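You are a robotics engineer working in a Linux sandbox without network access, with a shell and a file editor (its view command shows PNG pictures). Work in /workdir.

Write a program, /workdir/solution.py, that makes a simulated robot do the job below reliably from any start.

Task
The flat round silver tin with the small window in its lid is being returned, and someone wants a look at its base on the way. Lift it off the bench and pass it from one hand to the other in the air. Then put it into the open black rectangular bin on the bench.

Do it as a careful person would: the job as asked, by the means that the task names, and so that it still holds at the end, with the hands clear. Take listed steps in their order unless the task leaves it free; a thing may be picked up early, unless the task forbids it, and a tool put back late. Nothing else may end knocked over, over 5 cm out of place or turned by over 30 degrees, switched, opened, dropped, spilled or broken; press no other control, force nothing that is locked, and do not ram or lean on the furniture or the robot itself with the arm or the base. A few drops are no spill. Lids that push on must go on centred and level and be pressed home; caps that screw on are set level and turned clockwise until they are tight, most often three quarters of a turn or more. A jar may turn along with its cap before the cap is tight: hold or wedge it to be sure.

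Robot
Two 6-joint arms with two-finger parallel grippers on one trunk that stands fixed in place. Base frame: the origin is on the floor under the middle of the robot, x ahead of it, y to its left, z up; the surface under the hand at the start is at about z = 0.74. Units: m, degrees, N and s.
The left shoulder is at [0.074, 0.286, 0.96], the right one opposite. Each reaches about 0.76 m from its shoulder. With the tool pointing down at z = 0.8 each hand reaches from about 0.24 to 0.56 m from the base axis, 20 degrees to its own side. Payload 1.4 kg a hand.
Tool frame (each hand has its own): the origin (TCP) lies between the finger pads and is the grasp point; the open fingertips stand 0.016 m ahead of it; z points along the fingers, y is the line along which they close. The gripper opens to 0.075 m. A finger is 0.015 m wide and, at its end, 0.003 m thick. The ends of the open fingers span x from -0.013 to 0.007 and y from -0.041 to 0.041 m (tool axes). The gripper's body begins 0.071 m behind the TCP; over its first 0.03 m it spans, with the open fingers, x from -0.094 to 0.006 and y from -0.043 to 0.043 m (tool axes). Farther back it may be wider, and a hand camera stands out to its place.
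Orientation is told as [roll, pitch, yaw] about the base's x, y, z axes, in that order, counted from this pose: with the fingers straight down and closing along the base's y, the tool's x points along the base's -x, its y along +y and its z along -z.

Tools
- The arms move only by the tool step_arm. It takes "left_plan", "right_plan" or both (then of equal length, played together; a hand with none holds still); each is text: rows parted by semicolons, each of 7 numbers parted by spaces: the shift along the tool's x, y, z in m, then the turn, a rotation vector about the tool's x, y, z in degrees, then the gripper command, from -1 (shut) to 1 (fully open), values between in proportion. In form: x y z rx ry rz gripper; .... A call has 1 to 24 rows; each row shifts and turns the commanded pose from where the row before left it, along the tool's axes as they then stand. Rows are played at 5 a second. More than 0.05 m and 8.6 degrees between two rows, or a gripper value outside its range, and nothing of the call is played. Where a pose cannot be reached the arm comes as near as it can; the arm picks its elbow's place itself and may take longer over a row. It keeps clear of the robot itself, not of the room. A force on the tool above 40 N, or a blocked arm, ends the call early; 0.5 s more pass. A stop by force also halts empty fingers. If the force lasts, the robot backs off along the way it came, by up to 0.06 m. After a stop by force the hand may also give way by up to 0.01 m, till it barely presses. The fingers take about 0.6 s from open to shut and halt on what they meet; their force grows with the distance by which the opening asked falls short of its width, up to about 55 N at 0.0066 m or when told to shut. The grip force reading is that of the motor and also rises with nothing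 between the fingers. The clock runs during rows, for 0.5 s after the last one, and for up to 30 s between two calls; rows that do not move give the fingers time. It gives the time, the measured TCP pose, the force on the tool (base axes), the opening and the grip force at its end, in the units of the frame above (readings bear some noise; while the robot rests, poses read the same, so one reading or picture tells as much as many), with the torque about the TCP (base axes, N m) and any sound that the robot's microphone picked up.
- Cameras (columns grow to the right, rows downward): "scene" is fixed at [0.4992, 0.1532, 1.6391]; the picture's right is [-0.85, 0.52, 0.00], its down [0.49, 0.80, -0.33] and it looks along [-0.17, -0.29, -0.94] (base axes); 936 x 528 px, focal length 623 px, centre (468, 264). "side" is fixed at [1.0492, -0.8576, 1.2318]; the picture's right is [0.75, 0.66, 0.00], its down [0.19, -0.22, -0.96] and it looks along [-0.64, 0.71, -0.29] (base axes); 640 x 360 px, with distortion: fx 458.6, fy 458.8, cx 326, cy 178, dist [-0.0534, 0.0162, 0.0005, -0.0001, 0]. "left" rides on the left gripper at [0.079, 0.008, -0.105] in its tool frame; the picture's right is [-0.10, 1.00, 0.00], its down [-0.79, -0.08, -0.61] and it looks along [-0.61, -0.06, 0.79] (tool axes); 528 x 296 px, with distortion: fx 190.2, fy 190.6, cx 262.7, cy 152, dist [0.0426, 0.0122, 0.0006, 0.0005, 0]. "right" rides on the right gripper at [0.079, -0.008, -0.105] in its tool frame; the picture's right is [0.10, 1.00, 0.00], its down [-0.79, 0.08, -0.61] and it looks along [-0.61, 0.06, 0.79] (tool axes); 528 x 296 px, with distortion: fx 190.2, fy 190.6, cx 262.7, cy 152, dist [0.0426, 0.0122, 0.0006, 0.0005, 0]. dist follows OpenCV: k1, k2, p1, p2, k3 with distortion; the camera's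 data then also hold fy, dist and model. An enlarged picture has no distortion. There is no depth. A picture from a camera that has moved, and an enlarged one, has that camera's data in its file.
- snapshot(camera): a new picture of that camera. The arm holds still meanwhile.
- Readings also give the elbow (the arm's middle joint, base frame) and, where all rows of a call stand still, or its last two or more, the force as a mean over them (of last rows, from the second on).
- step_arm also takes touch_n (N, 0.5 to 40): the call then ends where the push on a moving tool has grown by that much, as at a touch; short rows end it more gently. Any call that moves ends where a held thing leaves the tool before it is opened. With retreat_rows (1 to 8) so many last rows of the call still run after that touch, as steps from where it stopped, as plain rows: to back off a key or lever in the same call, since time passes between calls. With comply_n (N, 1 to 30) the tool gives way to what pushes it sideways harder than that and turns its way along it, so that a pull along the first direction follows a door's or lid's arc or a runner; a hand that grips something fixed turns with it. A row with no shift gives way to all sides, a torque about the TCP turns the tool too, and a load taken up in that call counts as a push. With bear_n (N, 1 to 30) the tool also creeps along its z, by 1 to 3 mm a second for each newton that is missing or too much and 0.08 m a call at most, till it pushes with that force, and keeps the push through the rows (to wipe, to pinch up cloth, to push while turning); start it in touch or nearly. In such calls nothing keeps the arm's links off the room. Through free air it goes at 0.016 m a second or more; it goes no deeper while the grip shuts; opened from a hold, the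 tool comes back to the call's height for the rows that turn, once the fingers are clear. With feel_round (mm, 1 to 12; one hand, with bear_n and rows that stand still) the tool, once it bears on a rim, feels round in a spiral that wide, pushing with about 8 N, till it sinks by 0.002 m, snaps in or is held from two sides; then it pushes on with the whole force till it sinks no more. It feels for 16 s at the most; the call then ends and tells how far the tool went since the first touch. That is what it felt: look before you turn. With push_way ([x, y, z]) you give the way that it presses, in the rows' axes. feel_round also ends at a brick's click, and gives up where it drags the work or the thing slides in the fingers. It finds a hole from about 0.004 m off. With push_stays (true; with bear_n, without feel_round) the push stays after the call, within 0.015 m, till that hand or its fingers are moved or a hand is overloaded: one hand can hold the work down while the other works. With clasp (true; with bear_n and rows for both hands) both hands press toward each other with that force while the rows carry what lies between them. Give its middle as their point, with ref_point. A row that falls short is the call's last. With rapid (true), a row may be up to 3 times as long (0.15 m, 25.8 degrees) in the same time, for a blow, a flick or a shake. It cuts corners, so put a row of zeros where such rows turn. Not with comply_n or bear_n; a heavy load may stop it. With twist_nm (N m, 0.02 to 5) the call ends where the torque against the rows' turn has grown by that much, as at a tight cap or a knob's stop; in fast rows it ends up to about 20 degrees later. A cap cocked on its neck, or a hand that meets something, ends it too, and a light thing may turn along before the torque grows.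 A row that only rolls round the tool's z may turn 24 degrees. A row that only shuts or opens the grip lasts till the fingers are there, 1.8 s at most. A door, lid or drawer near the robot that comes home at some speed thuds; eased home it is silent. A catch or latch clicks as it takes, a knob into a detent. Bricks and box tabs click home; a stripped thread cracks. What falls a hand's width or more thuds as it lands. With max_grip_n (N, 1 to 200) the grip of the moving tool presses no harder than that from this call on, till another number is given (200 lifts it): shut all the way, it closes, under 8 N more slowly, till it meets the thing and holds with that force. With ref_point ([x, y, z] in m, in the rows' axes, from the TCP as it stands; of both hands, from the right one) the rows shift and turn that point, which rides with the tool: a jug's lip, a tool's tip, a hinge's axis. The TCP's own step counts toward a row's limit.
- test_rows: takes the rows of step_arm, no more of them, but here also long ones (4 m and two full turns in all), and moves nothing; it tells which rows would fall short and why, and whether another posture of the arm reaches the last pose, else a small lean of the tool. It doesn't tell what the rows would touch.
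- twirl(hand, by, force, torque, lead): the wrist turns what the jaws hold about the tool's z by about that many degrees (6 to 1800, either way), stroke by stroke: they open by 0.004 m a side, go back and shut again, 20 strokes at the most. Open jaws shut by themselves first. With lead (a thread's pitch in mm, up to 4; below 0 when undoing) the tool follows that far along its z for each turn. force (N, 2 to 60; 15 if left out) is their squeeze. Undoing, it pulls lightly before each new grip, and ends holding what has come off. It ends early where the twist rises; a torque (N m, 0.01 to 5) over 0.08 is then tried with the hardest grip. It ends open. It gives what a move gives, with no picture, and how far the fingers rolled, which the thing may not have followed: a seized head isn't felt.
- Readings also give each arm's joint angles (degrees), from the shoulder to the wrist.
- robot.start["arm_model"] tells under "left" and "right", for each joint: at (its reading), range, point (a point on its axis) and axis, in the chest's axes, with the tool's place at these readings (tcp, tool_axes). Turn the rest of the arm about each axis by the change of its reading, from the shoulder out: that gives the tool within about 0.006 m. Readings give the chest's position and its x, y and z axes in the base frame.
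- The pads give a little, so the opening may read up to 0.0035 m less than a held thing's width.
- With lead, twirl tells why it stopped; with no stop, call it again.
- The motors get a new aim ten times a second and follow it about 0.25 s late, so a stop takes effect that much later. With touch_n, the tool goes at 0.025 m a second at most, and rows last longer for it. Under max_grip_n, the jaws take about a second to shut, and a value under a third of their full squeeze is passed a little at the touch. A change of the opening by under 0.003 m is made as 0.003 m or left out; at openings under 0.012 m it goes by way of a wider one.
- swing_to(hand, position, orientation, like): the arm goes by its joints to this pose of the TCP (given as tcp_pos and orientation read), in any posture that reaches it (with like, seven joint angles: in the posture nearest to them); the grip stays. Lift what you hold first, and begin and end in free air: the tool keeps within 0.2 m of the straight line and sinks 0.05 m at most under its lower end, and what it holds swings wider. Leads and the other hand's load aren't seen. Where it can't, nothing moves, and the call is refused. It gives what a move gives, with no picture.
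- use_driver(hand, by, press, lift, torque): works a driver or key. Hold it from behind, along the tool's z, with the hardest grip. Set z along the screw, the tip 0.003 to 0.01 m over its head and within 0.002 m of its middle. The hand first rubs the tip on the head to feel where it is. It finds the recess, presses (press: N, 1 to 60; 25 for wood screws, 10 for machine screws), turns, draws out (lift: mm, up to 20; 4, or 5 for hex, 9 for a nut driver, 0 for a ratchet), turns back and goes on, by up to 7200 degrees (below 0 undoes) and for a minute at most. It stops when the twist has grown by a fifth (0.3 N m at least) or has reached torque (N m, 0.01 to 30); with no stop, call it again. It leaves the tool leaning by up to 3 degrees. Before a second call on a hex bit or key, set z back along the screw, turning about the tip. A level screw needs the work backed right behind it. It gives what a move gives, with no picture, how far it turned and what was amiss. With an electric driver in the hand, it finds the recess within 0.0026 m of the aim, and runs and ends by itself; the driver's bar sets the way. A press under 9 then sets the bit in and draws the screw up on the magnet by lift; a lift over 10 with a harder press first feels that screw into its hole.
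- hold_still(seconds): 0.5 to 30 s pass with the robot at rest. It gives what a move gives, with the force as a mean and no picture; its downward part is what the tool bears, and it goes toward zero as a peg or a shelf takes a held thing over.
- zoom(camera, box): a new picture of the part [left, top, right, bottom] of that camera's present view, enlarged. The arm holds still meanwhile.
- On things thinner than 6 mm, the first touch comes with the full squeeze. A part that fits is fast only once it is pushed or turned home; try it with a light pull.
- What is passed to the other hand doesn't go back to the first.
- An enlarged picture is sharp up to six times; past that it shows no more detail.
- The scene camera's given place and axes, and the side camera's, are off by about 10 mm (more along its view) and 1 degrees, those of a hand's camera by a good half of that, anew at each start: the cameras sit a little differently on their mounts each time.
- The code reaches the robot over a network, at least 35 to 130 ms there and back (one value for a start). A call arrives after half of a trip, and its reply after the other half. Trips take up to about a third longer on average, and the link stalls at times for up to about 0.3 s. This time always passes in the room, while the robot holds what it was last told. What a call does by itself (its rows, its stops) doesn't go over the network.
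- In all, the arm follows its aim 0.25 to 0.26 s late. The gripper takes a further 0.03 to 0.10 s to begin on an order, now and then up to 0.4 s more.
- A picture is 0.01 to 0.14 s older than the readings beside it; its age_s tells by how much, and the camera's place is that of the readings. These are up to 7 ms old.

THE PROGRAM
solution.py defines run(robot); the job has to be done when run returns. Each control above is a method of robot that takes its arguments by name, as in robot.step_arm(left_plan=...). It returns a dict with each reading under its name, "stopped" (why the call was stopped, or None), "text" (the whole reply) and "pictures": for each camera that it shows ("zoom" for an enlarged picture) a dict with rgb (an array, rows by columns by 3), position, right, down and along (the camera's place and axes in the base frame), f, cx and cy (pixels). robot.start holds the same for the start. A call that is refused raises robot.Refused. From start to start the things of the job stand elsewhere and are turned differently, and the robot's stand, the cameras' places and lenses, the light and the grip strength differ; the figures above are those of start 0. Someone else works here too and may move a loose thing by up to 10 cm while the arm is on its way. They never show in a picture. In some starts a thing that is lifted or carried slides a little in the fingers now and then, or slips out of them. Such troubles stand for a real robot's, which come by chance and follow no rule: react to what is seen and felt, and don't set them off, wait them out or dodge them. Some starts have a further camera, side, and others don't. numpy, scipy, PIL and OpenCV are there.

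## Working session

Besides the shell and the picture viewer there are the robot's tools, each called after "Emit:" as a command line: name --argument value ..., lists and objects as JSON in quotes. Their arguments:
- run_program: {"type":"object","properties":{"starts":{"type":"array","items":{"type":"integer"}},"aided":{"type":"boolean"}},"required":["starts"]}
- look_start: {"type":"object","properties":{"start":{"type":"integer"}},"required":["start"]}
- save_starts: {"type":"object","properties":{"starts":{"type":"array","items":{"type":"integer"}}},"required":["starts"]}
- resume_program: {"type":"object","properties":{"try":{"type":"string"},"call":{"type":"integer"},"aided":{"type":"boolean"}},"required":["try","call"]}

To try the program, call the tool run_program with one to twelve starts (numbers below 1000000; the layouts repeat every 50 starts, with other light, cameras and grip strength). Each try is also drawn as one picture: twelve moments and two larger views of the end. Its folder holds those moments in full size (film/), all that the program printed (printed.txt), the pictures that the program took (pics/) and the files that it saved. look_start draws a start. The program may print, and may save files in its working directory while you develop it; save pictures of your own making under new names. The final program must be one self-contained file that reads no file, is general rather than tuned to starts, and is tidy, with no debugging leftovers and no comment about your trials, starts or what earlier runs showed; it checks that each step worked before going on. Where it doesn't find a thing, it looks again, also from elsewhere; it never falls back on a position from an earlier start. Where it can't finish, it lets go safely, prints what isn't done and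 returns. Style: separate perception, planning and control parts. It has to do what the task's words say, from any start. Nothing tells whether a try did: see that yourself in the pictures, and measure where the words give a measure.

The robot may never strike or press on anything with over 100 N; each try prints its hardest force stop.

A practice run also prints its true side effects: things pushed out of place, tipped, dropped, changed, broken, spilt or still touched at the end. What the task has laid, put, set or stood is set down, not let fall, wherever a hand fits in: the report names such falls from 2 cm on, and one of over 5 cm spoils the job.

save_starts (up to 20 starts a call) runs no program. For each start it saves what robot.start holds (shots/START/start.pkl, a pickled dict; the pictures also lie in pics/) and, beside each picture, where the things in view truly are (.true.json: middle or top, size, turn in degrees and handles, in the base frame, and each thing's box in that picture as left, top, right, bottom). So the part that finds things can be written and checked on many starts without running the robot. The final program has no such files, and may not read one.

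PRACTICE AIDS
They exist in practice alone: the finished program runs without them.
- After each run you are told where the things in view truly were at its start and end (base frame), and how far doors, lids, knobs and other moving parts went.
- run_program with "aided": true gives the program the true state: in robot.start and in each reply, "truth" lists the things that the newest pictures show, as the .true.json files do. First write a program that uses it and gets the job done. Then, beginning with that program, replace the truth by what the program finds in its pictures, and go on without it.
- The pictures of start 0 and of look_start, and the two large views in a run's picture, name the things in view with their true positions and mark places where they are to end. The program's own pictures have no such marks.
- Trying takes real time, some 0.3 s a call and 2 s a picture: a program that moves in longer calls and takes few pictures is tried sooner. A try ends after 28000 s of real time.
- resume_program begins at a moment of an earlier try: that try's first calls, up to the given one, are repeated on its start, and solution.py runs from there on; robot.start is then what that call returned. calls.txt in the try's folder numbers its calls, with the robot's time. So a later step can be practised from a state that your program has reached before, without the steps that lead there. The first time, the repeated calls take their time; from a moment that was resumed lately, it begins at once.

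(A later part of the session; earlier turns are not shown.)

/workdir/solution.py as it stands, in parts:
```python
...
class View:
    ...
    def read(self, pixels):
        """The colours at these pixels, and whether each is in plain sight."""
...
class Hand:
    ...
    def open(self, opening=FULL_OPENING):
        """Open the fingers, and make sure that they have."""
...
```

Emit:
run_program --starts '[1000,1001,1002,1003,1004,1005,1006,1007,1008,1009,1010,1011]'

```text
start 1000: the program ran to its end; ended at 97 s after 70 calls; force stops 0; side effects: none; picture: runs/055_start1000/film.png
truly, at the start (base frame, m): desiccant tin middle [0.361, -0.252, 0.752], turned -98.0 degrees; returns bin middle [0.542, 0.061, 0.775], turned -11.0 degrees; lithium cell middle [0.518, -0.37, 0.749], turned -83.0 degrees; lithium cell middle [0.562, -0.37, 0.749], turned -88.0 degrees; white test lead middle [0.501, 0.324, 0.743]
truly, at the end (base frame, m): desiccant tin middle [0.534, 0.022, 0.756], turned -59.0 degrees; returns bin middle [0.542, 0.061, 0.775], turned -11.0 degrees; white test lead middle [0.501, 0.324, 0.743]; lithium cell middle [0.518, -0.37, 0.749], turned -83.0 degrees; white lead second plug middle [0.482, 0.473, 0.746], turned 0.0 degrees; keystone jack middle [0.516, -0.47, 0.755], turned -98.0 degrees; lithium cell middle [0.562, -0.37, 0.749], turned -88.0 degrees; keystone jack middle [0.517, -0.501, 0.755], turned -107.0 degrees; green test lead middle [0.571, 0.324, 0.743]; keystone jack middle [0.568, -0.472, 0.755], turned -108.0 degrees; lithium cell middle [0.606, -0.37, 0.749], turned -93.0 degrees; keystone jack middle [0.521, -0.537, 0.755], turned -114.0 degrees; keystone jack middle [0.566, -0.505,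 0.755], turned -97.0 degrees; jacks bin middle [0.565, -0.51, 0.762], turned -90.0 degrees; keystone jack middle [0.57, -0.541, 0.755], turned -65.0 degrees; lithium cell middle [0.65, -0.37, 0.749], turned -98.0 degrees
truly, parts that move: insert press power switch turns from -24 (shut) to 24 (open) degrees: -24 at the start, -24 to -24 on the way, -24 at the end; insert press handle slides from 0 (shut) to 62 (open) mm: -0 at the start, -0 to -0 on the way, -0 at the end; cell tester test button slides from 0 (shut) to 3 (open) mm: -0 at the start, -0 to -0 on the way, -0 at the end
Setback: the tin has moved.
Done: the tin was passed from hand to hand and lies in the bin.

start 1001: the program ran to its end; ended at 100 s after 74 calls; force stops 0; side effects: none; picture: runs/055_start1001/film.png
truly, at the start (base frame, m): desiccant tin middle [0.488, -0.237, 0.752], turned 61.0 degrees; returns bin middle [0.435, 0.135, 0.775], turned 115.0 degrees; keystone jack middle [0.567, -0.451, 0.755], turned -107.0 degrees; keystone jack middle [0.571, -0.487, 0.755], turned -114.0 degrees; keystone jack middle [0.566, -0.42, 0.755], turned -98.0 degrees; white test lead middle [0.551, 0.374, 0.743]
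truly, at the end (base frame, m): desiccant tin middle [0.493, 0.146, 0.756], turned -140.0 degrees; returns bin middle [0.435, 0.135, 0.775], turned 115.0 degrees; lithium cell middle [0.568, -0.32, 0.749], turned -83.0 degrees; white test lead middle [0.551, 0.374, 0.743]; keystone jack middle [0.566, -0.42, 0.755], turned -98.0 degrees; keystone jack middle [0.567, -0.451, 0.755], turned -107.0 degrees; lithium cell middle [0.612, -0.32, 0.749], turned -88.0 degrees; keystone jack middle [0.571, -0.487, 0.755], turned -114.0 degrees; white lead second plug middle [0.532, 0.523, 0.746], turned 0.0 degrees; keystone jack middle [0.618, -0.422, 0.755], turned -108.0 degrees; white lead first plug middle [0.572, 0.498, 0.746], turned 0.0 degrees; keystone jack middle [0.616, -0.454, 0.755], turned -97.0 degrees; green test lead middle [0.621, 0.374, 0.743]; jacks bin middle [0.615, -0.46, 0.762], turned -90.0 degrees; lithium cell middle [0.656, -0.32, 0.749], turned -93.0 degrees; keystone jack middle [0.62, -0.491, 0.755], turned -65.0 degrees
truly, parts that move: cell tester test button slides from 0 (shut) to 3 (open) mm: -0 at the start, -0 to -0 on the way, -0 at the end; insert press power switch turns from -24 (shut) to 24 (open) degrees: -24 at the start, -24 to -24 on the way, -24 at the end; insert press handle slides from 0 (shut) to 62 (open) mm: -0 at the start, -0 to -0 on the way, -0 at the end
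Setback: the tin has moved.
Done: the tin was passed from hand to hand and lies in the bin.

start 1002: the program ran to its end; ended at 96 s after 72 calls; force stops 0; side effects: none; picture: runs/055_start1002/film.png
truly, at the start (base frame, m): desiccant tin middle [0.412, -0.2, 0.752], turned 130.0 degrees; returns bin middle [0.446, 0.025, 0.775], turned 55.0 degrees; lithium cell middle [0.568, -0.37, 0.749], turned -83.0 degrees; lithium cell middle [0.612, -0.37, 0.749], turned -88.0 degrees; keystone jack middle [0.566, -0.47, 0.755], turned -98.0 degrees; lithium cell middle [0.656, -0.37, 0.749], turned -93.0 degrees; keystone jack middle [0.567, -0.501, 0.755], turned -107.0 degrees
truly, at the end (base frame, m): desiccant tin middle [0.489, 0.012, 0.756], turned -124.0 degrees; returns bin middle [0.446, 0.025, 0.775], turned 55.0 degrees; white test lead middle [0.551, 0.324, 0.743]; lithium cell middle [0.568, -0.37, 0.749], turned -83.0 degrees; white lead second plug middle [0.532, 0.473, 0.746], turned 0.0 degrees; keystone jack middle [0.566, -0.47, 0.755], turned -98.0 degrees; white lead first plug middle [0.572, 0.448, 0.746], turned 0.0 degrees; lithium cell middle [0.612, -0.37, 0.749], turned -88.0 degrees; keystone jack middle [0.567, -0.501, 0.755], turned -107.0 degrees; green test lead middle [0.621, 0.324, 0.743]; keystone jack middle [0.571, -0.537, 0.755], turned -114.0 degrees; keystone jack middle [0.618, -0.472, 0.755], turned -108.0 degrees; lithium cell middle [0.656, -0.37, 0.749], turned -93.0 degrees; keystone jack middle [0.616, -0.505, 0.755], turned -97.0 degrees; jacks bin middle [0.615, -0.51, 0.762], turned -90.0 degrees; green lead first plug middle [0.642, 0.448, 0.746], turned 0.0 degrees
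truly, parts that move: insert press power switch turns from -24 (shut) to 24 (open) degrees: -24 at the start, -24 to -24 on the way, -24 at the end; insert press handle slides from 0 (shut) to 62 (open) mm: -0 at the start, -0 to -0 on the way, -0 at the end
Setback: the tin has moved.
Done: the tin was passed from hand to hand and lies in the bin.

start 1003: the program ran to its end; ended at 95 s after 67 calls; force stops 0; side effects: none; picture: runs/055_start1003/film.png
truly, at the start (base frame, m): desiccant tin middle [0.678, -0.264, 0.752], turned -30.0 degrees; returns bin middle [0.571, -0.037, 0.775], turned 13.0 degrees; lithium cell middle [0.568, -0.37, 0.749], turned -83.0 degrees; lithium cell middle [0.612, -0.37, 0.749], turned -88.0 degrees; keystone jack middle [0.566, -0.47, 0.755], turned -98.0 degrees; keystone jack middle [0.567, -0.501, 0.755], turned -107.0 degrees
truly, at the end (base frame, m): desiccant tin middle [0.581, -0.053, 0.756], turned 60.0 degrees; returns bin middle [0.571, -0.037, 0.775], turned 13.0 degrees; white test lead middle [0.551, 0.324, 0.743]; lithium cell middle [0.568, -0.37, 0.749], turned -83.0 degrees; keystone jack middle [0.566, -0.47, 0.755], turned -98.0 degrees; white lead first plug middle [0.572, 0.448, 0.746], turned 0.0 degrees; lithium cell middle [0.612, -0.37, 0.749], turned -88.0 degrees; keystone jack middle [0.567, -0.501, 0.755], turned -107.0 degrees; green test lead middle [0.621, 0.324, 0.743]; green lead second plug middle [0.602, 0.473, 0.746], turned 0.0 degrees; keystone jack middle [0.571, -0.537, 0.755], turned -114.0 degrees; keystone jack middle [0.618, -0.472, 0.755], turned -108.0 degrees; lithium cell middle [0.656, -0.37, 0.749], turned -93.0 degrees; keystone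 jack middle [0.616, -0.505, 0.755], turned -97.0 degrees; jacks bin middle [0.615, -0.51, 0.762], turned -90.0 degrees; green lead first plug middle [0.642, 0.448, 0.746], turned 0.0 degrees
truly, parts that move: cell tester test button slides from 0 (shut) to 3 (open) mm: -0 at the start, -0 to -0 on the way, -0 at the end; insert press power switch turns from -24 (shut) to 24 (open) degrees: -24 at the start, -24 to -24 on the way, -24 at the end; insert press handle slides from 0 (shut) to 62 (open) mm: -0 at the start, -0 to -0 on the way, -0 at the end
Setback: the tin has moved.
Done: the tin was passed from hand to hand and lies in the bin.

start 1004: the program ran to its end; ended at 80 s after 60 calls; force stops 0; side effects: none; picture: runs/055_start1004/film.png
truly, at the start (base frame, m): desiccant tin middle [0.447, -0.308, 0.752], turned -118.0 degrees; returns bin middle [0.421, 0.12, 0.775], turned -82.0 degrees; lithium cell middle [0.568, -0.37, 0.749], turned -83.0 degrees; lithium cell middle [0.612, -0.37, 0.749], turned -88.0 degrees; keystone jack middle [0.566, -0.47, 0.755], turned -98.0 degrees; keystone jack middle [0.567, -0.501, 0.755], turned -107.0 degrees; lithium cell middle [0.656, -0.37, 0.749], turned -93.0 degrees
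truly, at the end (base frame, m): desiccant tin middle [0.468, 0.1, 0.756], turned 44.0 degrees; returns bin middle [0.421, 0.12, 0.775], turned -82.0 degrees; white test lead middle [0.551, 0.324, 0.743]; lithium cell middle [0.568, -0.37, 0.749], turned -83.0 degrees; keystone jack middle [0.566, -0.47, 0.755], turned -98.0 degrees; lithium cell middle [0.612, -0.37, 0.749], turned -88.0 degrees; keystone jack middle [0.567, -0.501, 0.755], turned -107.0 degrees; green test lead middle [0.621, 0.324, 0.743]; keystone jack middle [0.571, -0.537, 0.755], turned -114.0 degrees; keystone jack middle [0.618, -0.472, 0.755], turned -108.0 degrees; lithium cell middle [0.656, -0.37, 0.749], turned -93.0 degrees; keystone jack middle [0.616, -0.505, 0.755], turned -97.0 degrees; jacks bin middle [0.615, -0.51, 0.762], turned -90.0 degrees; green lead first plug middle [0.642, 0.448, 0.746], turned 0.0 degrees; keystone jack middle [0.62, -0.541, 0.755], turned -65.0 degrees; lithium cell middle [0.7, -0.37, 0.749], turned -98.0 degrees
truly, parts that move: insert press power switch turns from -24 (shut) to 24 (open) degrees: -24 at the start, -24 to -24 on the way, -24 at the end; insert press handle slides from 0 (shut) to 62 (open) mm: -0 at the start, -0 to -0 on the way, -0 at the end
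Done: the tin was passed from hand to hand and lies in the bin.

start 1005: the program ran to its end; ended at 98 s after 72 calls; force stops 0; side effects: none; picture: runs/055_start1005/film.png
truly, at the start (base frame, m): desiccant tin middle [0.691, -0.159, 0.752], turned -42.0 degrees; returns bin middle [0.601, 0.084, 0.775], turned -180.0 degrees; lithium cell middle [0.568, -0.32, 0.749], turned -83.0 degrees; lithium cell middle [0.612, -0.32, 0.749], turned -88.0 degrees
truly, at the end (base frame, m): desiccant tin middle [0.598, 0.028, 0.756], turned 61.0 degrees; returns bin middle [0.601, 0.084, 0.775], turned -180.0 degrees; lithium cell middle [0.568, -0.32, 0.749], turned -83.0 degrees; white test lead middle [0.551, 0.374, 0.743]; keystone jack middle [0.566, -0.42, 0.755], turned -98.0 degrees; keystone jack middle [0.567, -0.451, 0.755], turned -107.0 degrees; lithium cell middle [0.612, -0.32, 0.749], turned -88.0 degrees; keystone jack middle [0.571, -0.487, 0.755], turned -114.0 degrees; white lead second plug middle [0.532, 0.523, 0.746], turned 0.0 degrees; keystone jack middle [0.618, -0.422, 0.755], turned -108.0 degrees; white lead first plug middle [0.572, 0.498, 0.746], turned 0.0 degrees; green test lead middle [0.621, 0.374, 0.743]; keystone jack middle [0.616, -0.455, 0.755], turned -97.0 degrees; jacks bin middle [0.615, -0.46, 0.762], turned -90.0 degrees; lithium cell middle [0.656, -0.32, 0.749], turned -93.0 degrees; keystone jack middle [0.62, -0.491, 0.755], turned -65.0 degrees
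truly, parts that move: cell tester test button slides from 0 (shut) to 3 (open) mm: -0 at the start, -0 to -0 on the way, -0 at the end; insert press power switch turns from -24 (shut) to 24 (open) degrees: -24 at the start, -24 to -24 on the way, -24 at the end; insert press handle slides from 0 (shut) to 62 (open) mm: -0 at the start, -0 to -0 on the way, -0 at the end
Setback: the tin has moved.
Done: the tin was passed from hand to hand and lies in the bin.

start 1006: the program ran to its end; ended at 119 s after 86 calls; force stops 0; side effects: none; picture: runs/055_start1006/film.png
truly, at the start (base frame, m): desiccant tin middle [0.445, -0.19, 0.752], turned -87.0 degrees; returns bin middle [0.471, 0.028, 0.775], turned 109.0 degrees; lithium cell middle [0.568, -0.37, 0.749], turned -83.0 degrees
truly, at the end (base frame, m): desiccant tin middle [0.524, 0.021, 0.756], turned 164.0 degrees; returns bin middle [0.467, 0.035, 0.775], turned 109.0 degrees; white test lead middle [0.551, 0.324, 0.743]; lithium cell middle [0.568, -0.37, 0.749], turned -83.0 degrees; white lead second plug middle [0.532, 0.473, 0.746], turned 0.0 degrees; keystone jack middle [0.566, -0.47, 0.755], turned -98.0 degrees; white lead first plug middle [0.572, 0.448, 0.746], turned 0.0 degrees; lithium cell middle [0.612, -0.37, 0.749], turned -88.0 degrees; keystone jack middle [0.567, -0.501, 0.755], turned -107.0 degrees; green test lead middle [0.621, 0.324, 0.743]; keystone jack middle [0.571, -0.537, 0.755], turned -114.0 degrees; keystone jack middle [0.618, -0.472, 0.755], turned -108.0 degrees; lithium cell middle [0.656, -0.37, 0.749], turned -93.0 degrees; keystone jack middle [0.616, -0.505, 0.755], turned -97.0 degrees; jacks bin middle [0.615,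 -0.51, 0.762], turned -90.0 degrees; keystone jack middle [0.62, -0.541, 0.755], turned -65.0 degrees
truly, parts that move: insert press power switch turns from -24 (shut) to 24 (open) degrees: -24 at the start, -24 to -24 on the way, -24 at the end; insert press handle slides from 0 (shut) to 62 (open) mm: -0 at the start, -0 to -0 on the way, -0 at the end; cell tester test button slides from 0 (shut) to 3 (open) mm: -0 at the start, -0 to -0 on the way, -0 at the end
Setback: the tin slipped out of the right hand.
Done: the tin was passed from hand to hand and lies in the bin.

start 1007: the program ran to its end; ended at 83 s after 63 calls; force stops 0; side effects: none; picture: runs/055_start1007/film.png
truly, at the start (base frame, m): desiccant tin middle [0.551, -0.213, 0.752], turned 6.0 degrees; returns bin middle [0.479, 0.161, 0.775], turned -96.0 degrees; keystone jack middle [0.567, -0.451, 0.755], turned -107.0 degrees; keystone jack middle [0.571, -0.487, 0.755], turned -114.0 degrees; keystone jack middle [0.566, -0.42, 0.755], turned -98.0 degrees; white test lead middle [0.551, 0.374, 0.743]; lithium cell middle [0.568, -0.32, 0.749], turned -83.0 degrees; keystone jack middle [0.616, -0.455, 0.755], turned -97.0 degrees; jacks bin middle [0.615, -0.46, 0.762], turned -90.0 degrees; keystone jack middle [0.62, -0.491, 0.755], turned -65.0 degrees; keystone jack middle [0.618, -0.422, 0.755], turned -108.0 degrees
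truly, at the end (base frame, m): desiccant tin middle [0.52, 0.146, 0.756], turned 173.0 degrees; returns bin middle [0.479, 0.161, 0.775], turned -96.0 degrees; white test lead middle [0.551, 0.374, 0.743]; lithium cell middle [0.568, -0.32, 0.749], turned -83.0 degrees; keystone jack middle [0.566, -0.42, 0.755], turned -98.0 degrees; keystone jack middle [0.567, -0.451, 0.755], turned -107.0 degrees; keystone jack middle [0.571, -0.487, 0.755], turned -114.0 degrees; white lead second plug middle [0.532, 0.523, 0.746], turned 0.0 degrees; lithium cell middle [0.612, -0.32, 0.749], turned -88.0 degrees; keystone jack middle [0.618, -0.422, 0.755], turned -108.0 degrees; white lead first plug middle [0.572, 0.498, 0.746], turned 0.0 degrees; green test lead middle [0.621, 0.374, 0.743]; keystone jack middle [0.616, -0.455, 0.755], turned -97.0 degrees; jacks bin middle [0.615, -0.46, 0.762], turned -90.0 degrees; keystone jack middle [0.62, -0.491, 0.755], turned -65.0 degrees; lithium cell middle [0.656, -0.32, 0.749], turned -93.0 degrees
truly, parts that move: cell tester test button slides from 0 (shut) to 3 (open) mm: -0 at the start, -0 to -0 on the way, -0 at the end; insert press power switch turns from -24 (shut) to 24 (open) degrees: -24 at the start, -24 to -24 on the way, -24 at the end; insert press handle slides from 0 (shut) to 62 (open) mm: -0 at the start, -0 to -0 on the way, -0 at the end
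Done: the tin was passed from hand to hand and lies in the bin.

start 1008: the program ran to its end; ended at 87 s after 58 calls; force stops 0; side effects: none; picture: runs/055_start1008/film.png
truly, at the start (base frame, m): desiccant tin middle [0.424, -0.207, 0.752], turned 100.0 degrees; returns bin middle [0.523, 0.111, 0.775], turned 104.0 degrees; lithium cell middle [0.518, -0.27, 0.749], turned -83.0 degrees; keystone jack middle [0.516, -0.37, 0.755], turned -98.0 degrees; lithium cell middle [0.562, -0.27, 0.749], turned -88.0 degrees; keystone jack middle [0.517, -0.401, 0.755], turned -107.0 degrees; keystone jack middle [0.568, -0.372, 0.755], turned -108.0 degrees; lithium cell middle [0.606, -0.27, 0.749], turned -93.0 degrees; keystone jack middle [0.521, -0.437, 0.755], turned -114.0 degrees; keystone jack middle [0.566, -0.405, 0.755], turned -97.0 degrees; jacks bin middle [0.565, -0.41, 0.762], turned -90.0 degrees; keystone jack middle [0.57, -0.441, 0.755], turned -65.0 degrees; lithium cell middle [0.65, -0.27, 0.749], turned -98.0 degrees; insert press power switch middle [0.684, 0.072, 0.795], turned to -24.0 degrees (shut -24.0, open 24.0); white test lead middle [0.501, 0.424, 0.743]; insert press handle middle [0.753, 0.14, 0.957], slid to -0.0 (shut 0.0, open 0.062)
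truly, at the end (base frame, m): desiccant tin middle [0.557, 0.114, 0.756], turned -95.0 degrees; returns bin middle [0.523, 0.111, 0.775], turned 104.0 degrees; keystone jack middle [0.516, -0.37, 0.755], turned -98.0 degrees; keystone jack middle [0.517, -0.401, 0.755], turned -107.0 degrees; lithium cell middle [0.518, -0.27, 0.749], turned -83.0 degrees; white test lead middle [0.501, 0.424, 0.743]; keystone jack middle [0.521, -0.437, 0.755], turned -114.0 degrees; keystone jack middle [0.568, -0.372, 0.755], turned -108.0 degrees; lithium cell middle [0.562, -0.27, 0.749], turned -88.0 degrees; keystone jack middle [0.566, -0.405, 0.755], turned -97.0 degrees; jacks bin middle [0.565, -0.41, 0.762], turned -90.0 degrees; keystone jack middle [0.57, -0.441, 0.755], turned -65.0 degrees; green test lead middle [0.571, 0.424, 0.743]; lithium cell middle [0.606, -0.27, 0.749], turned -93.0 degrees; white lead second plug middle [0.482, 0.573, 0.746], turned 0.0 degrees; white lead first plug middle [0.522, 0.548, 0.746], turned 0.0 degrees
truly, parts that move: insert press power switch turns from -24 (shut) to 24 (open) degrees: -24 at the start, -24 to -24 on the way, -24 at the end; insert press handle slides from 0 (shut) to 62 (open) mm: -0 at the start, -0 to -0 on the way, -0 at the end; cell tester test button slides from 0 (shut) to 3 (open) mm: -0 at the start, -0 to -0 on the way, -0 at the end
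Done: the tin was passed from hand to hand and lies in the bin.

start 1009: the program ran to its end; ended at 81 s after 57 calls; force stops 0; side effects: none; picture: runs/055_start1009/film.png
truly, at the start (base frame, m): desiccant tin middle [0.601, 0.017, 0.752], turned 25.0 degrees; returns bin middle [0.416, 0.194, 0.775], turned 86.0 degrees; white test lead middle [0.551, 0.424, 0.743]; green test lead middle [0.621, 0.424, 0.743]; lithium cell middle [0.568, -0.27, 0.749], turned -83.0 degrees
truly, at the end (base frame, m): desiccant tin middle [0.47, 0.177, 0.756], turned 165.0 degrees; returns bin middle [0.416, 0.194, 0.775], turned 86.0 degrees; keystone jack middle [0.566, -0.37, 0.755], turned -98.0 degrees; keystone jack middle [0.567, -0.401, 0.755], turned -107.0 degrees; lithium cell middle [0.568, -0.27, 0.749], turned -83.0 degrees; white test lead middle [0.551, 0.424, 0.743]; keystone jack middle [0.571, -0.437, 0.755], turned -114.0 degrees; keystone jack middle [0.618, -0.372, 0.755], turned -108.0 degrees; lithium cell middle [0.612, -0.27, 0.749], turned -88.0 degrees; keystone jack middle [0.616, -0.405, 0.755], turned -97.0 degrees; jacks bin middle [0.615, -0.41, 0.762], turned -90.0 degrees; keystone jack middle [0.62, -0.441, 0.755], turned -65.0 degrees; green test lead middle [0.621, 0.424, 0.743]; white lead second plug middle [0.532, 0.573, 0.746], turned 0.0 degrees; lithium cell middle [0.656, -0.27, 0.749], turned -93.0 degrees; white lead first plug middle [0.572, 0.548, 0.746], turned 0.0 degrees
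truly, parts that move: insert press power switch turns from -24 (shut) to 24 (open) degrees: -24 at the start, -24 to -24 on the way, -24 at the end; insert press handle slides from 0 (shut) to 62 (open) mm: -0 at the start, -0 to -0 on the way, -0 at the end; cell tester test button slides from 0 (shut) to 3 (open) mm: -0 at the start, -0 to -0 on the way, -0 at the end
Done: the tin was passed from hand to hand and lies in the bin.

start 1010: the program ran to its end; ended at 89 s after 64 calls; force stops 0; side effects: none; picture: runs/055_start1010/film.png
truly, at the start (base frame, m): desiccant tin middle [0.714, -0.109, 0.752], turned -99.0 degrees; returns bin middle [0.489, 0.084, 0.775], turned -61.0 degrees
truly, at the end (base frame, m): desiccant tin middle [0.549, 0.083, 0.756], turned 55.0 degrees; returns bin middle [0.489, 0.084, 0.775], turned -61.0 degrees; white test lead middle [0.601, 0.374, 0.743]; lithium cell middle [0.618, -0.32, 0.749], turned -83.0 degrees; keystone jack middle [0.616, -0.42, 0.755], turned -98.0 degrees; keystone jack middle [0.617, -0.451, 0.755], turned -107.0 degrees; white lead second plug middle [0.582, 0.523, 0.746], turned 0.0 degrees; keystone jack middle [0.621, -0.488, 0.755], turned -114.0 degrees; lithium cell middle [0.662, -0.32, 0.749], turned -88.0 degrees; white lead first plug middle [0.622, 0.498, 0.746], turned 0.0 degrees; keystone jack middle [0.668, -0.422, 0.755], turned -108.0 degrees; green test lead middle [0.671, 0.374, 0.743]; keystone jack middle [0.666, -0.455, 0.755], turned -97.0 degrees; jacks bin middle [0.665, -0.46, 0.762], turned -90.0 degrees; keystone jack middle [0.67, -0.491, 0.755], turned -65.0 degrees; lithium cell middle [0.706, -0.32, 0.749], turned -93.0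 degrees
truly, parts that move: insert press power switch turns from -24 (shut) to 24 (open) degrees: -24 at the start, -24 to -24 on the way, -24 at the end; cell tester test button slides from 0 (shut) to 3 (open) mm: -0 at the start, -0 to -0 on the way, -0 at the end; insert press handle slides from 0 (shut) to 62 (open) mm: -0 at the start, -0 to -0 on the way, -0 at the end
Done: the tin was passed from hand to hand and lies in the bin.

start 1011: the program ran to its end; ended at 86 s after 64 calls; force stops 0; side effects: none; picture: runs/055_start1011/film.png
truly, at the start (base frame, m): desiccant tin middle [0.588, -0.224, 0.752], turned -95.0 degrees; returns bin middle [0.432, 0.212, 0.775], turned 174.0 degrees; keystone jack middle [0.567, -0.451, 0.755], turned -107.0 degrees; keystone jack middle [0.566, -0.42, 0.755], turned -98.0 degrees; keystone jack middle [0.571, -0.487, 0.755], turned -114.0 degrees; lithium cell middle [0.568, -0.32, 0.749], turned -83.0 degrees; keystone jack middle [0.616, -0.455, 0.755], turned -97.0 degrees; jacks bin middle [0.615, -0.46, 0.762], turned -90.0 degrees; keystone jack middle [0.618, -0.422, 0.755], turned -108.0 degrees; keystone jack middle [0.62, -0.491, 0.755], turned -65.0 degrees
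truly, at the end (base frame, m): desiccant tin middle [0.438, 0.171, 0.756], turned 18.0 degrees; returns bin middle [0.432, 0.212, 0.775], turned 174.0 degrees; white test lead middle [0.551, 0.374, 0.743]; lithium cell middle [0.568, -0.32, 0.749], turned -83.0 degrees; keystone jack middle [0.566, -0.42, 0.755], turned -98.0 degrees; keystone jack middle [0.567, -0.451, 0.755], turned -107.0 degrees; lithium cell middle [0.612, -0.32, 0.749], turned -88.0 degrees; white lead second plug middle [0.532, 0.523, 0.746], turned 0.0 degrees; keystone jack middle [0.571, -0.487, 0.755], turned -114.0 degrees; keystone jack middle [0.618, -0.422, 0.755], turned -108.0 degrees; white lead first plug middle [0.572, 0.498, 0.746], turned 0.0 degrees; green test lead middle [0.621, 0.374, 0.743]; keystone jack middle [0.616, -0.455, 0.755], turned -97.0 degrees; jacks bin middle [0.615, -0.46, 0.762], turned -90.0 degrees; lithium cell middle [0.656, -0.32, 0.749], turned -93.0 degrees; keystone jack middle [0.62, -0.491, 0.755], turned -65.0 degrees
truly, parts that move: cell tester test button slides from 0 (shut) to 3 (open) mm: -0 at the start, -0 to -0 on the way, -0 at the end; insert press power switch turns from -24 (shut) to 24 (open) degrees: -24 at the start, -24 to -24 on the way, -24 at the end; insert press handle slides from 0 (shut) to 62 (open) mm: -0 at the start, -0 to -0 on the way, -0 at the end; white lead first plug latch tab turns from 0 (shut) to 7 (open) degrees: -0 at the start, -0 to -0 on the way, -0 at the end; white lead second plug latch tab turns from 0 (shut) to 7 (open) degrees: -0 at the start, -0 to -0 on the way, -0 at the end
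Done: the tin was passed from hand to hand and lies in the bin.
```

```bash
cd /workdir && cat runs/055_start1006/printed.txt; cat runs/055_start1006/calls.txt | cut -c1-150 | head -100; ls runs/055_start1006/pics | head -100
```

```text
Setback: the tin slipped out of the right hand.
Done: the tin was passed from hand to hand and lies in the bin.
1 2.0 s step_arm
2 4.0 s step_arm
3 4.1 s snapshot
4 7.2 s step_arm
5 7.2 s snapshot
6 9.3 s step_arm
7 10.0 s step_arm
8 10.8 s step_arm
9 11.6 s step_arm
10 11.7 s snapshot
11 12.8 s hold_still
12 13.6 s step_arm
13 14.4 s step_arm
14 14.4 s snapshot
15 16.1 s step_arm
16 16.9 s step_arm
17 18.6 s step_arm
18 19.6 s hold_still
19 20.8 s step_arm
20 22.2 s step_arm
21 22.3 s snapshot
22 23.3 s step_arm
23 28.4 s step_arm
24 32.9 s step_arm
25 32.9 s snapshot
26 36.6 s step_arm
27 36.7 s snapshot
28 38.5 s step_arm
29 39.3 s step_arm
30 40.1 s step_arm
31 40.9 s step_arm
32 41.0 s snapshot
33 42.1 s hold_still
34 42.9 s step_arm
35 43.6 s step_arm
36 43.7 s snapshot
37 45.4 s step_arm
38 46.3 s step_arm
39 47.5 s step_arm
40 48.6 s hold_still
41 49.8 s step_arm
42 51.4 s step_arm
43 51.4 s snapshot
44 56.1 s step_arm
45 58.7 s hold_still
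46 59.8 s hold_still
47 65.2 s step_arm
48 66.4 s step_arm
49 66.5 s snapshot
50 67.8 s hold_still
51 70.6 s step_arm
52 70.7 s snapshot
53 73.0 s step_arm
54 74.1 s step_arm
55 74.9 s step_arm
56 75.0 s snapshot
57 76.5 s step_arm
58 76.6 s snapshot
59 78.0 s step_arm
60 78.1 s snapshot
61 81.3 s step_arm
62 82.4 s hold_still
63 83.4 s step_arm
64 84.8 s step_arm
65 88.2 s step_arm
66 89.2 s hold_still
67 89.3 s snapshot
68 94.1 s step_arm
69 94.2 s snapshot
70 98.7 s step_arm
71 99.7 s step_arm
72 100.5 s step_arm
73 100.6 s snapshot
74 102.4 s step_arm
75 102.5 s snapshot
76 104.2 s step_arm
77 104.3 s snapshot
78 106.8 s step_arm
79 108.6 s step_arm
80 109.8 s step_arm
81 110.6 s step_arm
82 111.5 s step_arm
83 113.5 s step_arm
84 115.3 s step_arm
85 115.4 s snapshot
86 119.2 s step_arm
000_left.json
000_left.png
000_right.json
000_right.png
000_scene.json
000_scene.png
000_side.json
000_side.png
003_scene.json
003_scene.png
005_right.json
005_right.png
011_right.json
011_right.png
016_right.json
016_right.png
024_right.json
024_right.png
029_scene.json
029_scene.png
031_right.json
031_right.png
037_right.json
037_right.png
042_right.json
042_right.png
050_right.json
050_right.png
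058_right.json
058_right.png
062_left.json
062_left.png
066_left.json
066_left.png
069_left.json
069_left.png
071_left.json
071_left.png
080_left.json
080_left.png
083_left.json
083_left.png
088_left.json
088_left.png
090_left.json
090_left.png
092_left.json
092_left.png
102_left.json
102_left.png
```

View /workdir/runs/055_start1006/film.png

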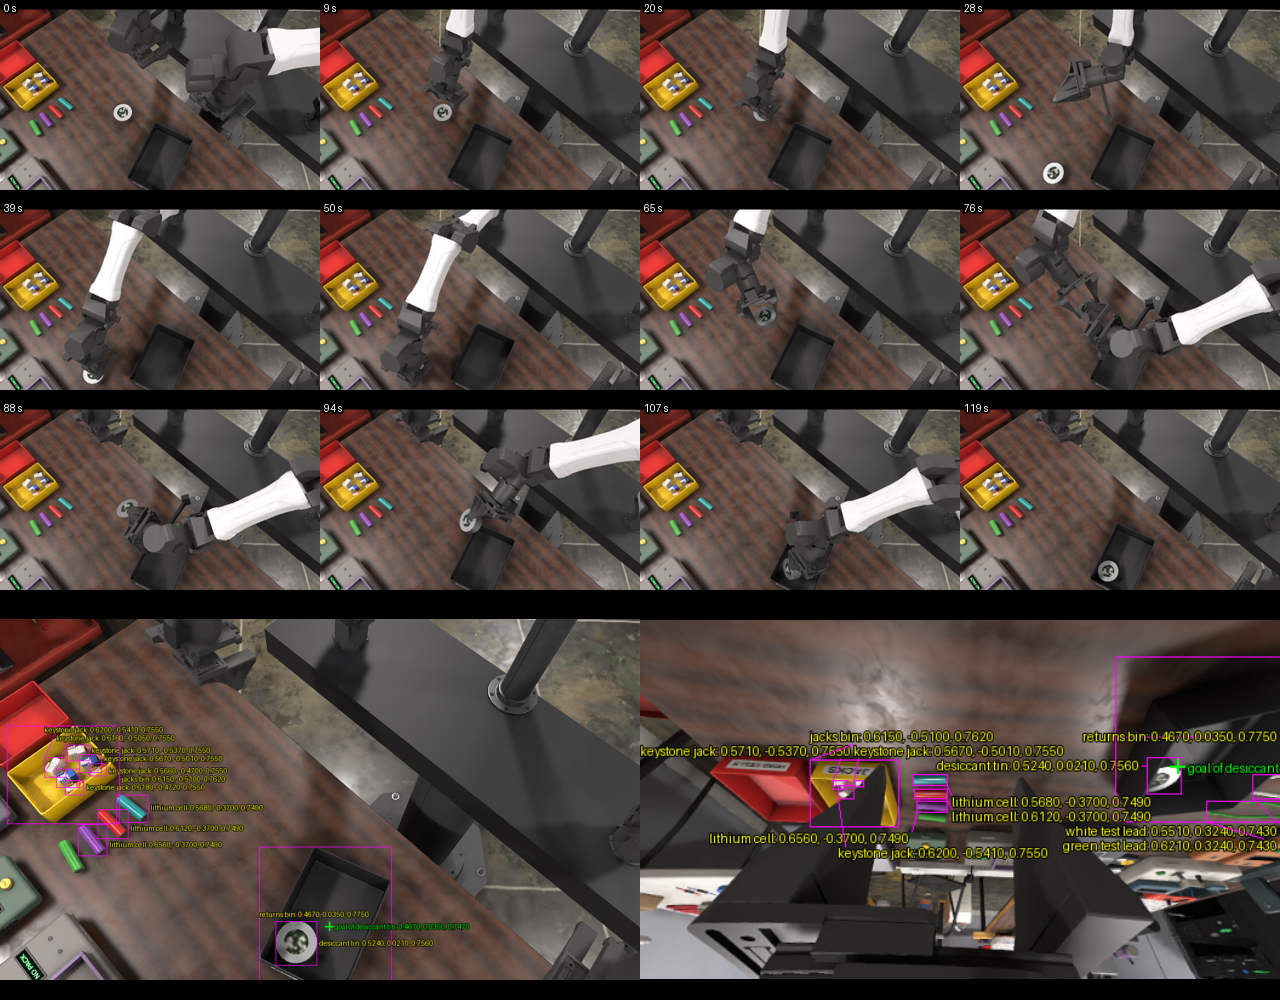

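```bash
cd /workdir && ls runs/055_start1006 runs/055_start1006/film; python3 - <<'E'
from PIL import Image
import glob,json
d='runs/055_start1006/'
fs=sorted(glob.glob(d+'film/*'))
print(fs)
ims=[Image.open(f).convert('RGB') for f in fs[2:4]]+[Image.open(d+'pics/'+n).convert('RGB') for n in ('024_right.png','029_scene.png')]
W=900
ims=[i.resize((W,int(i.height*W/i.width))) for i in ims]
H=max(i.height for i in ims)
M=Image.new('RGB',(2*W,2*H))
for k,i in enumerate(ims): M.paste(i,((k%2)*W,(k//2)*H))
M.save('/tmp/v1006.png')
print(open(d+'pics/024_right.json').read())
E
grep -n "def show_base" -A60 solution.py
```

```text
runs/055_start1006:
calls.txt
film
film.png
pics
printed.txt
solution.py

runs/055_start1006/film:
00_0s.png
01_9s.png
02_20s.png
03_28s.png
04_39s.png
05_50s.png
06_65s.png
07_76s.png
08_88s.png
09_94s.png
10_107s.png
11_119s.png
['runs/055_start1006/film/00_0s.png', 'runs/055_start1006/film/01_9s.png', 'runs/055_start1006/film/02_20s.png', 'runs/055_start1006/film/03_28s.png', 'runs/055_start1006/film/04_39s.png', 'runs/055_start1006/film/05_50s.png', 'runs/055_start1006/film/06_65s.png', 'runs/055_start1006/film/07_76s.png', 'runs/055_start1006/film/08_88s.png', 'runs/055_start1006/film/09_94s.png', 'runs/055_start1006/film/10_107s.png', 'runs/055_start1006/film/11_119s.png']
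{"position": [0.2559, -0.2484, 0.9198], "right": [-0.3652, 0.9233, -0.1189], "down": [0.1951, 0.2008, 0.96], "along": [0.9102, 0.3275, -0.2535], "f": 190.2, "cx": 262.7, "cy": 152.0, "fy": 190.6, "dist": [0.0426, 0.0122, 0.0006, 0.0005, 0], "model": "radial", "age_s": 0.036}
1320:    def show_base(self):
1321-        hand = self.holder
1322-        hand.rise()
1323-        if self.lid_up:
1324-            hand.travel(plan_showing(hand.arm, hand.held))
1325-        hand.wait(2.0)
1326-        self.shown = True
1327-
1328-    def receive(self, giver, taker, way):
1329-        """Bring the taking hand to the tin, looking again on the way, and shut it there."""
1330-        taker.travel(way.overlook())
1331-        seen = find_offered_tin(taker.look(), way.tin, giver.held, 0.04)
1332-        if seen:
1333-            # From afar, the taker's skew spoils its view along the lid as much as the readings are off.
1334-            way.tin = Pose(way.tin.outward(way.tin.inward(seen.at) * [0.5, 0.5, 1.0]), way.tin.axes)
1335-        taker.slide(way.grip(IN_LINE))
1336-        try:
1337-            for short, reach, pace in ((0.045, 0.03, 0.4), (0.015, 0.02, 0.4), (0.003, 0.015, 0.25)):
1338-                taker.settle(way.grip(short), 0.006, pace)
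1339-                way.tin = find_offered_tin(taker.look(), way.tin, giver.held, reach) or way.tin
1340-            taker.settle(way.grip(), 0.003, 0.25)
1341-            taker.grasp(Pose(taker.pose.inward(way.tin.at), way.in_tin.axes.T), TIN_HEIGHT)
1342-        except Setback:
1343-            taker.open()
1344-            taker.slide(way.grip(IN_LINE), 0.5)
1345-            raise
1346-
1347-    def pass_over(self):
1348-        giver = self.holder
1349-        taker = next(hand for hand in self.hands if hand is not giver)
1350-        taker.park()
1351-        giver.wait(0.5)
1352-        way = plan_passing(giver.arm, taker.arm, giver.held, self.bin)
1353-        giver.travel(way.tin * giver.held.inverse())
1354-        giver.look()
1355-        giver.wait(0.5)
1356-        way.tin = giver.pose * giver.held
1357-        self.free_spots.append(way.tin.at * [1, 1, 0] + UP * BENCH_Z)
1358-        self.receive(giver, taker, way)
1359-        self.taker = taker
1360-        away = (giver.pose * giver.held).axes @ [-0.06, 0.0, 0.04]
1361-        giver.open()
1362-        giver.slide(giver.pose.shifted(away), 0.5)
1363-        giver.park()
1364-        taker.wait(0.5)
1365-
1366-    # ---- Putting down ---------------------------------------------------------------
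1367-
1368-    def plan_way_down(self, hand, spots):
1369-        placing = plan_placing(hand.arm, self.bin, spots, hand.held, hand.opening, hand.pose)
1370-        if placing is None:
1371-            raise Setback("there is no way to set the tin down")
1372-        return placing
1373-
1374-    def spot_bin(self, view, wrist=None):
1375-        """The bin in a hand camera's view: about where it was last seen, else farther off, else None."""
1376-        yaw = bearing(self.bin.axes[:, 0])
1377-        for reach, yaws in ((0.05, np.arange(-8, 9, 4)), (0.13, np.arange(-45, 46, 7.5))):
1378-            seen = find_bin(view, places_near(self.bin.at, reach, 0.01), yaw + yaws, HAND_CAMERA_SLANT, wrist)
1379-            if seen:
1380-                return seen
```

View /tmp/v1006.png

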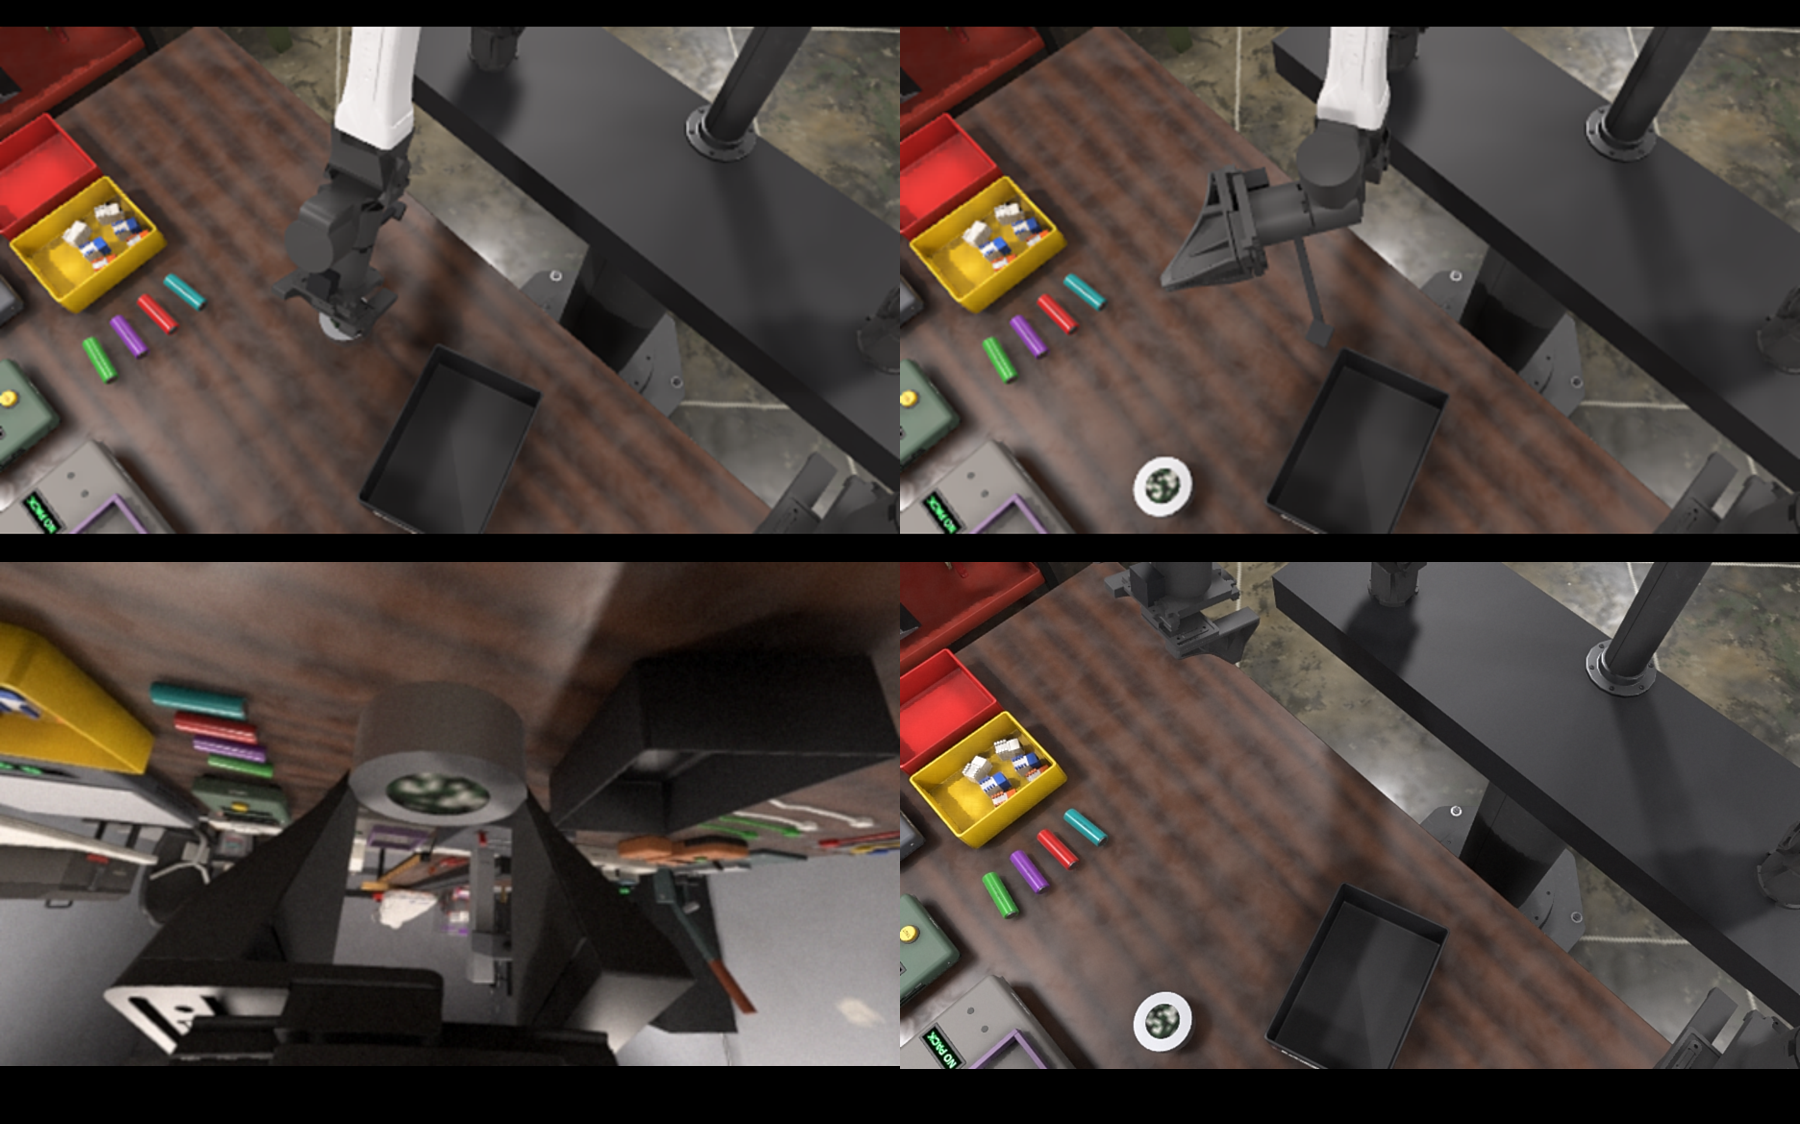

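```bash
cd /workdir && cat > solution.py <<'E'
def run(robot):
    print(robot.start.get("stopped"))
    print(robot.start["text"])
E
grep -n "def travel" -B2 -A45 final_v4.py; grep -n "def plan_showing" -A30 final_v4.py; grep -n "def rise" -A14 final_v4.py
```

```text
1073-        return overreach
1074-
1075:    def travel(self, goal, within=0.02):
1076-        """Move through free air with all joints turning evenly, which keeps them in range."""
1077-        distance, angle = self.pose.gap_to(goal)
1078-        if distance > within or angle > 5:
1079-            start, end = self.arm.joints(self.pose), self.arm.joints(goal)
1080-            self._play(evenly_along(lambda share: self.arm.pose(start + share * (end - start)), 1.0))
1081-        distance, angle = self.pose.gap_to(goal)
1082-        if distance > within or angle > 5:
1083-            self.settle(goal, within)
1084-
1085-    def rise(self):
1086-        """Go straight up till the hand, with what it holds, is well above what stands on the bench."""
1087-        body = OPEN_HAND if self.held is None else np.vstack([OPEN_HAND, tin_hull(self.held)])
1088-        missing = CLEAR_HEIGHT - self.pose.outward(body)[:, 2].min()
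1089-        if missing > 0.015:
1090-            self.slide(self.pose.shifted(missing * UP), 0.7)
1091-
1092-    def park(self):
1093-        self.rise()
1094-        if self.held is None:
1095-            self.asked_opening = FULL_OPENING
1096-        self.travel(self.arm.own(REST), 0.03)
1097-
1098-    def open(self, opening=FULL_OPENING):
1099-        """Open the fingers, and make sure that they have."""
1100-        self.held, self.asked_opening = None, opening
1101-        for _ in range(3):
1102-            self._play([self.pose] * 2)
1103-            if self.opening > opening - 0.004:
1104-                return
1105-        raise Setback(f"the {self.side} hand doesn't open")
1106-
1107-    def grasp(self, held, width):
1108-        """Shut the fingers on the tin, which should then be this wide and sit about as in `held`."""
1109-        self.asked_opening = 0.0
1110-        try:
1111-            self._play([self.pose] * 2, max_grip_n=GRIP_FORCE)
1112-        except Setback:
1113-            # The call also stops when these fingers draw the tin out of the other hand; they must keep it then.
1114-            self._play([self.pose] * 2, max_grip_n=GRIP_FORCE)
1115-        self.wait(0.5)
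1116-        if not -0.0055 < self.opening - width < 0.003:
1117-            self.open()
1118-            raise Setback(f"the {self.side} hand missed the tin")
1119-        self.held, self.held_width = Pose(held.at * [1, 0, 1], held.axes), self.opening
1120-
849:def plan_showing(arm, held):
850-    """A tool pose that turns the held tin's base out to the room."""
851-    options = []
852-    for heading, spin in grid(np.arange(-30, 31, 15), np.arange(60, 301, 15)):
853-        tool = arm.own(Pose(SHOWING_PLACE, turn("zyz", [spin, -90, heading]))) * held.inverse()
854-        options.append((1000 * shortfall(arm.least_slack([tool]), 0.045) + 0.2 * abs(heading) + 0.02 * spin, tool))
855-    return cheapest(options)
856-
857-
858-@dataclass
859-class Receiving:
860-    """The taking hand's way to a tin that the other hand holds by its rim."""
861-
862-    tin: Pose
863-    in_tin: Pose
864-
865-    def grip(self, short=0.0):
866-        grip = self.tin * self.in_tin
867-        return grip.shifted(-short * grip.axes[:, 2])
868-
869-    def overlook(self):
870-        """From above and well back, where the camera sees the lid."""
871-        lid_side = np.sign(self.in_tin.axes[2, 1])
872-        raised = self.grip().turned(turn("x", 25 * lid_side))
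873-        return raised.shifted(raised.axes @ [0.0, 0.055 * lid_side, -0.145])
874-
875-
876-def plan_passing(giver, taker, held, bin_pose):
877-    """Where to pass the tin: in easy reach of both arms, well in from the bench's edge and not over the bin."""
878-    options = []
879-    for x, y, yaw in grid(np.arange(0.38, 0.49, 0.02), np.arange(-0.17, -0.04, 0.02), [60, 70, 80, 90]):
1085:    def rise(self):
1086-        """Go straight up till the hand, with what it holds, is well above what stands on the bench."""
1087-        body = OPEN_HAND if self.held is None else np.vstack([OPEN_HAND, tin_hull(self.held)])
1088-        missing = CLEAR_HEIGHT - self.pose.outward(body)[:, 2].min()
1089-        if missing > 0.015:
1090-            self.slide(self.pose.shifted(missing * UP), 0.7)
1091-
1092-    def park(self):
1093-        self.rise()
1094-        if self.held is None:
1095-            self.asked_opening = FULL_OPENING
1096-        self.travel(self.arm.own(REST), 0.03)
1097-
1098-    def open(self, opening=FULL_OPENING):
1099-        """Open the fingers, and make sure that they have."""
```

Emit:
resume_program --try "055_start1006" --call 23

```text
start 1006: the program ran to its end; ended at 29 s after 0 calls; force stops 0; side effects: none; picture: runs/056_start1006/film.png
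truly, at the start (base frame, m): desiccant tin middle [0.445, -0.19, 0.752], turned -87.0 degrees; returns bin middle [0.471, 0.028, 0.775], turned 109.0 degrees; lithium cell middle [0.568, -0.37, 0.749], turned -83.0 degrees
truly, at the end (base frame, m): desiccant tin middle [0.652, -0.1, 0.752], turned 18.0 degrees; returns bin middle [0.467, 0.035, 0.775], turned 109.0 degrees; lithium cell middle [0.568, -0.37, 0.749], turned -83.0 degrees; lithium cell middle [0.612, -0.37, 0.749], turned -88.0 degrees; white test lead middle [0.551, 0.324, 0.743]; lithium cell middle [0.656, -0.37, 0.749], turned -93.0 degrees; insert press power switch middle [0.734, -0.028, 0.795], turned to -24.0 degrees (shut -24.0, open 24.0); white lead second plug middle [0.532, 0.473, 0.746], turned 0.0 degrees; lithium cell middle [0.7, -0.37, 0.749], turned -98.0 degrees; white lead first plug middle [0.572, 0.448, 0.746], turned 0.0 degrees; keystone jack middle [0.566, -0.47, 0.755], turned -98.0 degrees; green test lead middle [0.621, 0.324, 0.743]; insert press handle middle [0.803, 0.04, 0.957], slid to -0.0 (shut 0.0, open 0.062); keystone jack middle [0.618, -0.472, 0.755], turned -108.0 degrees; green lead second plug middle [0.602, 0.473, 0.746], turned 0.0 degrees; pack charger middle [0.83, -0.19, 0.77], turned -90.0 degrees
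truly, parts that move: insert press power switch turns from -24 (shut) to 24 (open) degrees: -24 at the start, -24 to -24 on the way, -24 at the end; insert press handle slides from 0 (shut) to 62 (open) mm: -0 at the start, -0 to -0 on the way, -0 at the end
stopped in row 18 (right hand): the held thing left the tool; the commanded pose is now the measured one
t: 28.4
left_tcp_pos: [0.3307, 0.3299, 0.9775]
left_orientation: [0.2, -14.5, 0.3]
left_wrist_force: [0.3, -1.0, 0.2]
left_wrist_torque: [0.02, 0.0, -0.01]
left_grip_width: 0.0751
left_finger_force: 0.0
left_joint angles: [-6.2, -3.8, 0.0, 108.0, 61.3, 88.7, -5.8]
left_elbow: [0.0628, 0.3, 1.223]
right_tcp_pos: [0.4909, -0.1778, 0.978]
right_orientation: [87.4, -5.9, -122.8]
right_wrist_force: [2.3, 1.1, -0.2]
right_wrist_torque: [-0.01, 0.03, 0.06]
right_grip_width: 0.0097
right_finger_force: 0.1
right_joint angles: [33.3, 19.5, 0.0, 140.9, -64.0, 156.2, 90.0]
right_elbow: [0.1501, -0.2412, 1.209]
right joints allow a turn about the tool's z of: [20.0, -210.0]
chest position: [-0.0, 0.0001, 0.9599]
chest axes: [[1.0, 0.0, 0.0], [0.0, 1.0, 0.0], [0.0, 0.0, 1.0]]
heard: thud
stopped in row 18 (right hand): the held thing left the tool; the commanded pose is now the measured one
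```

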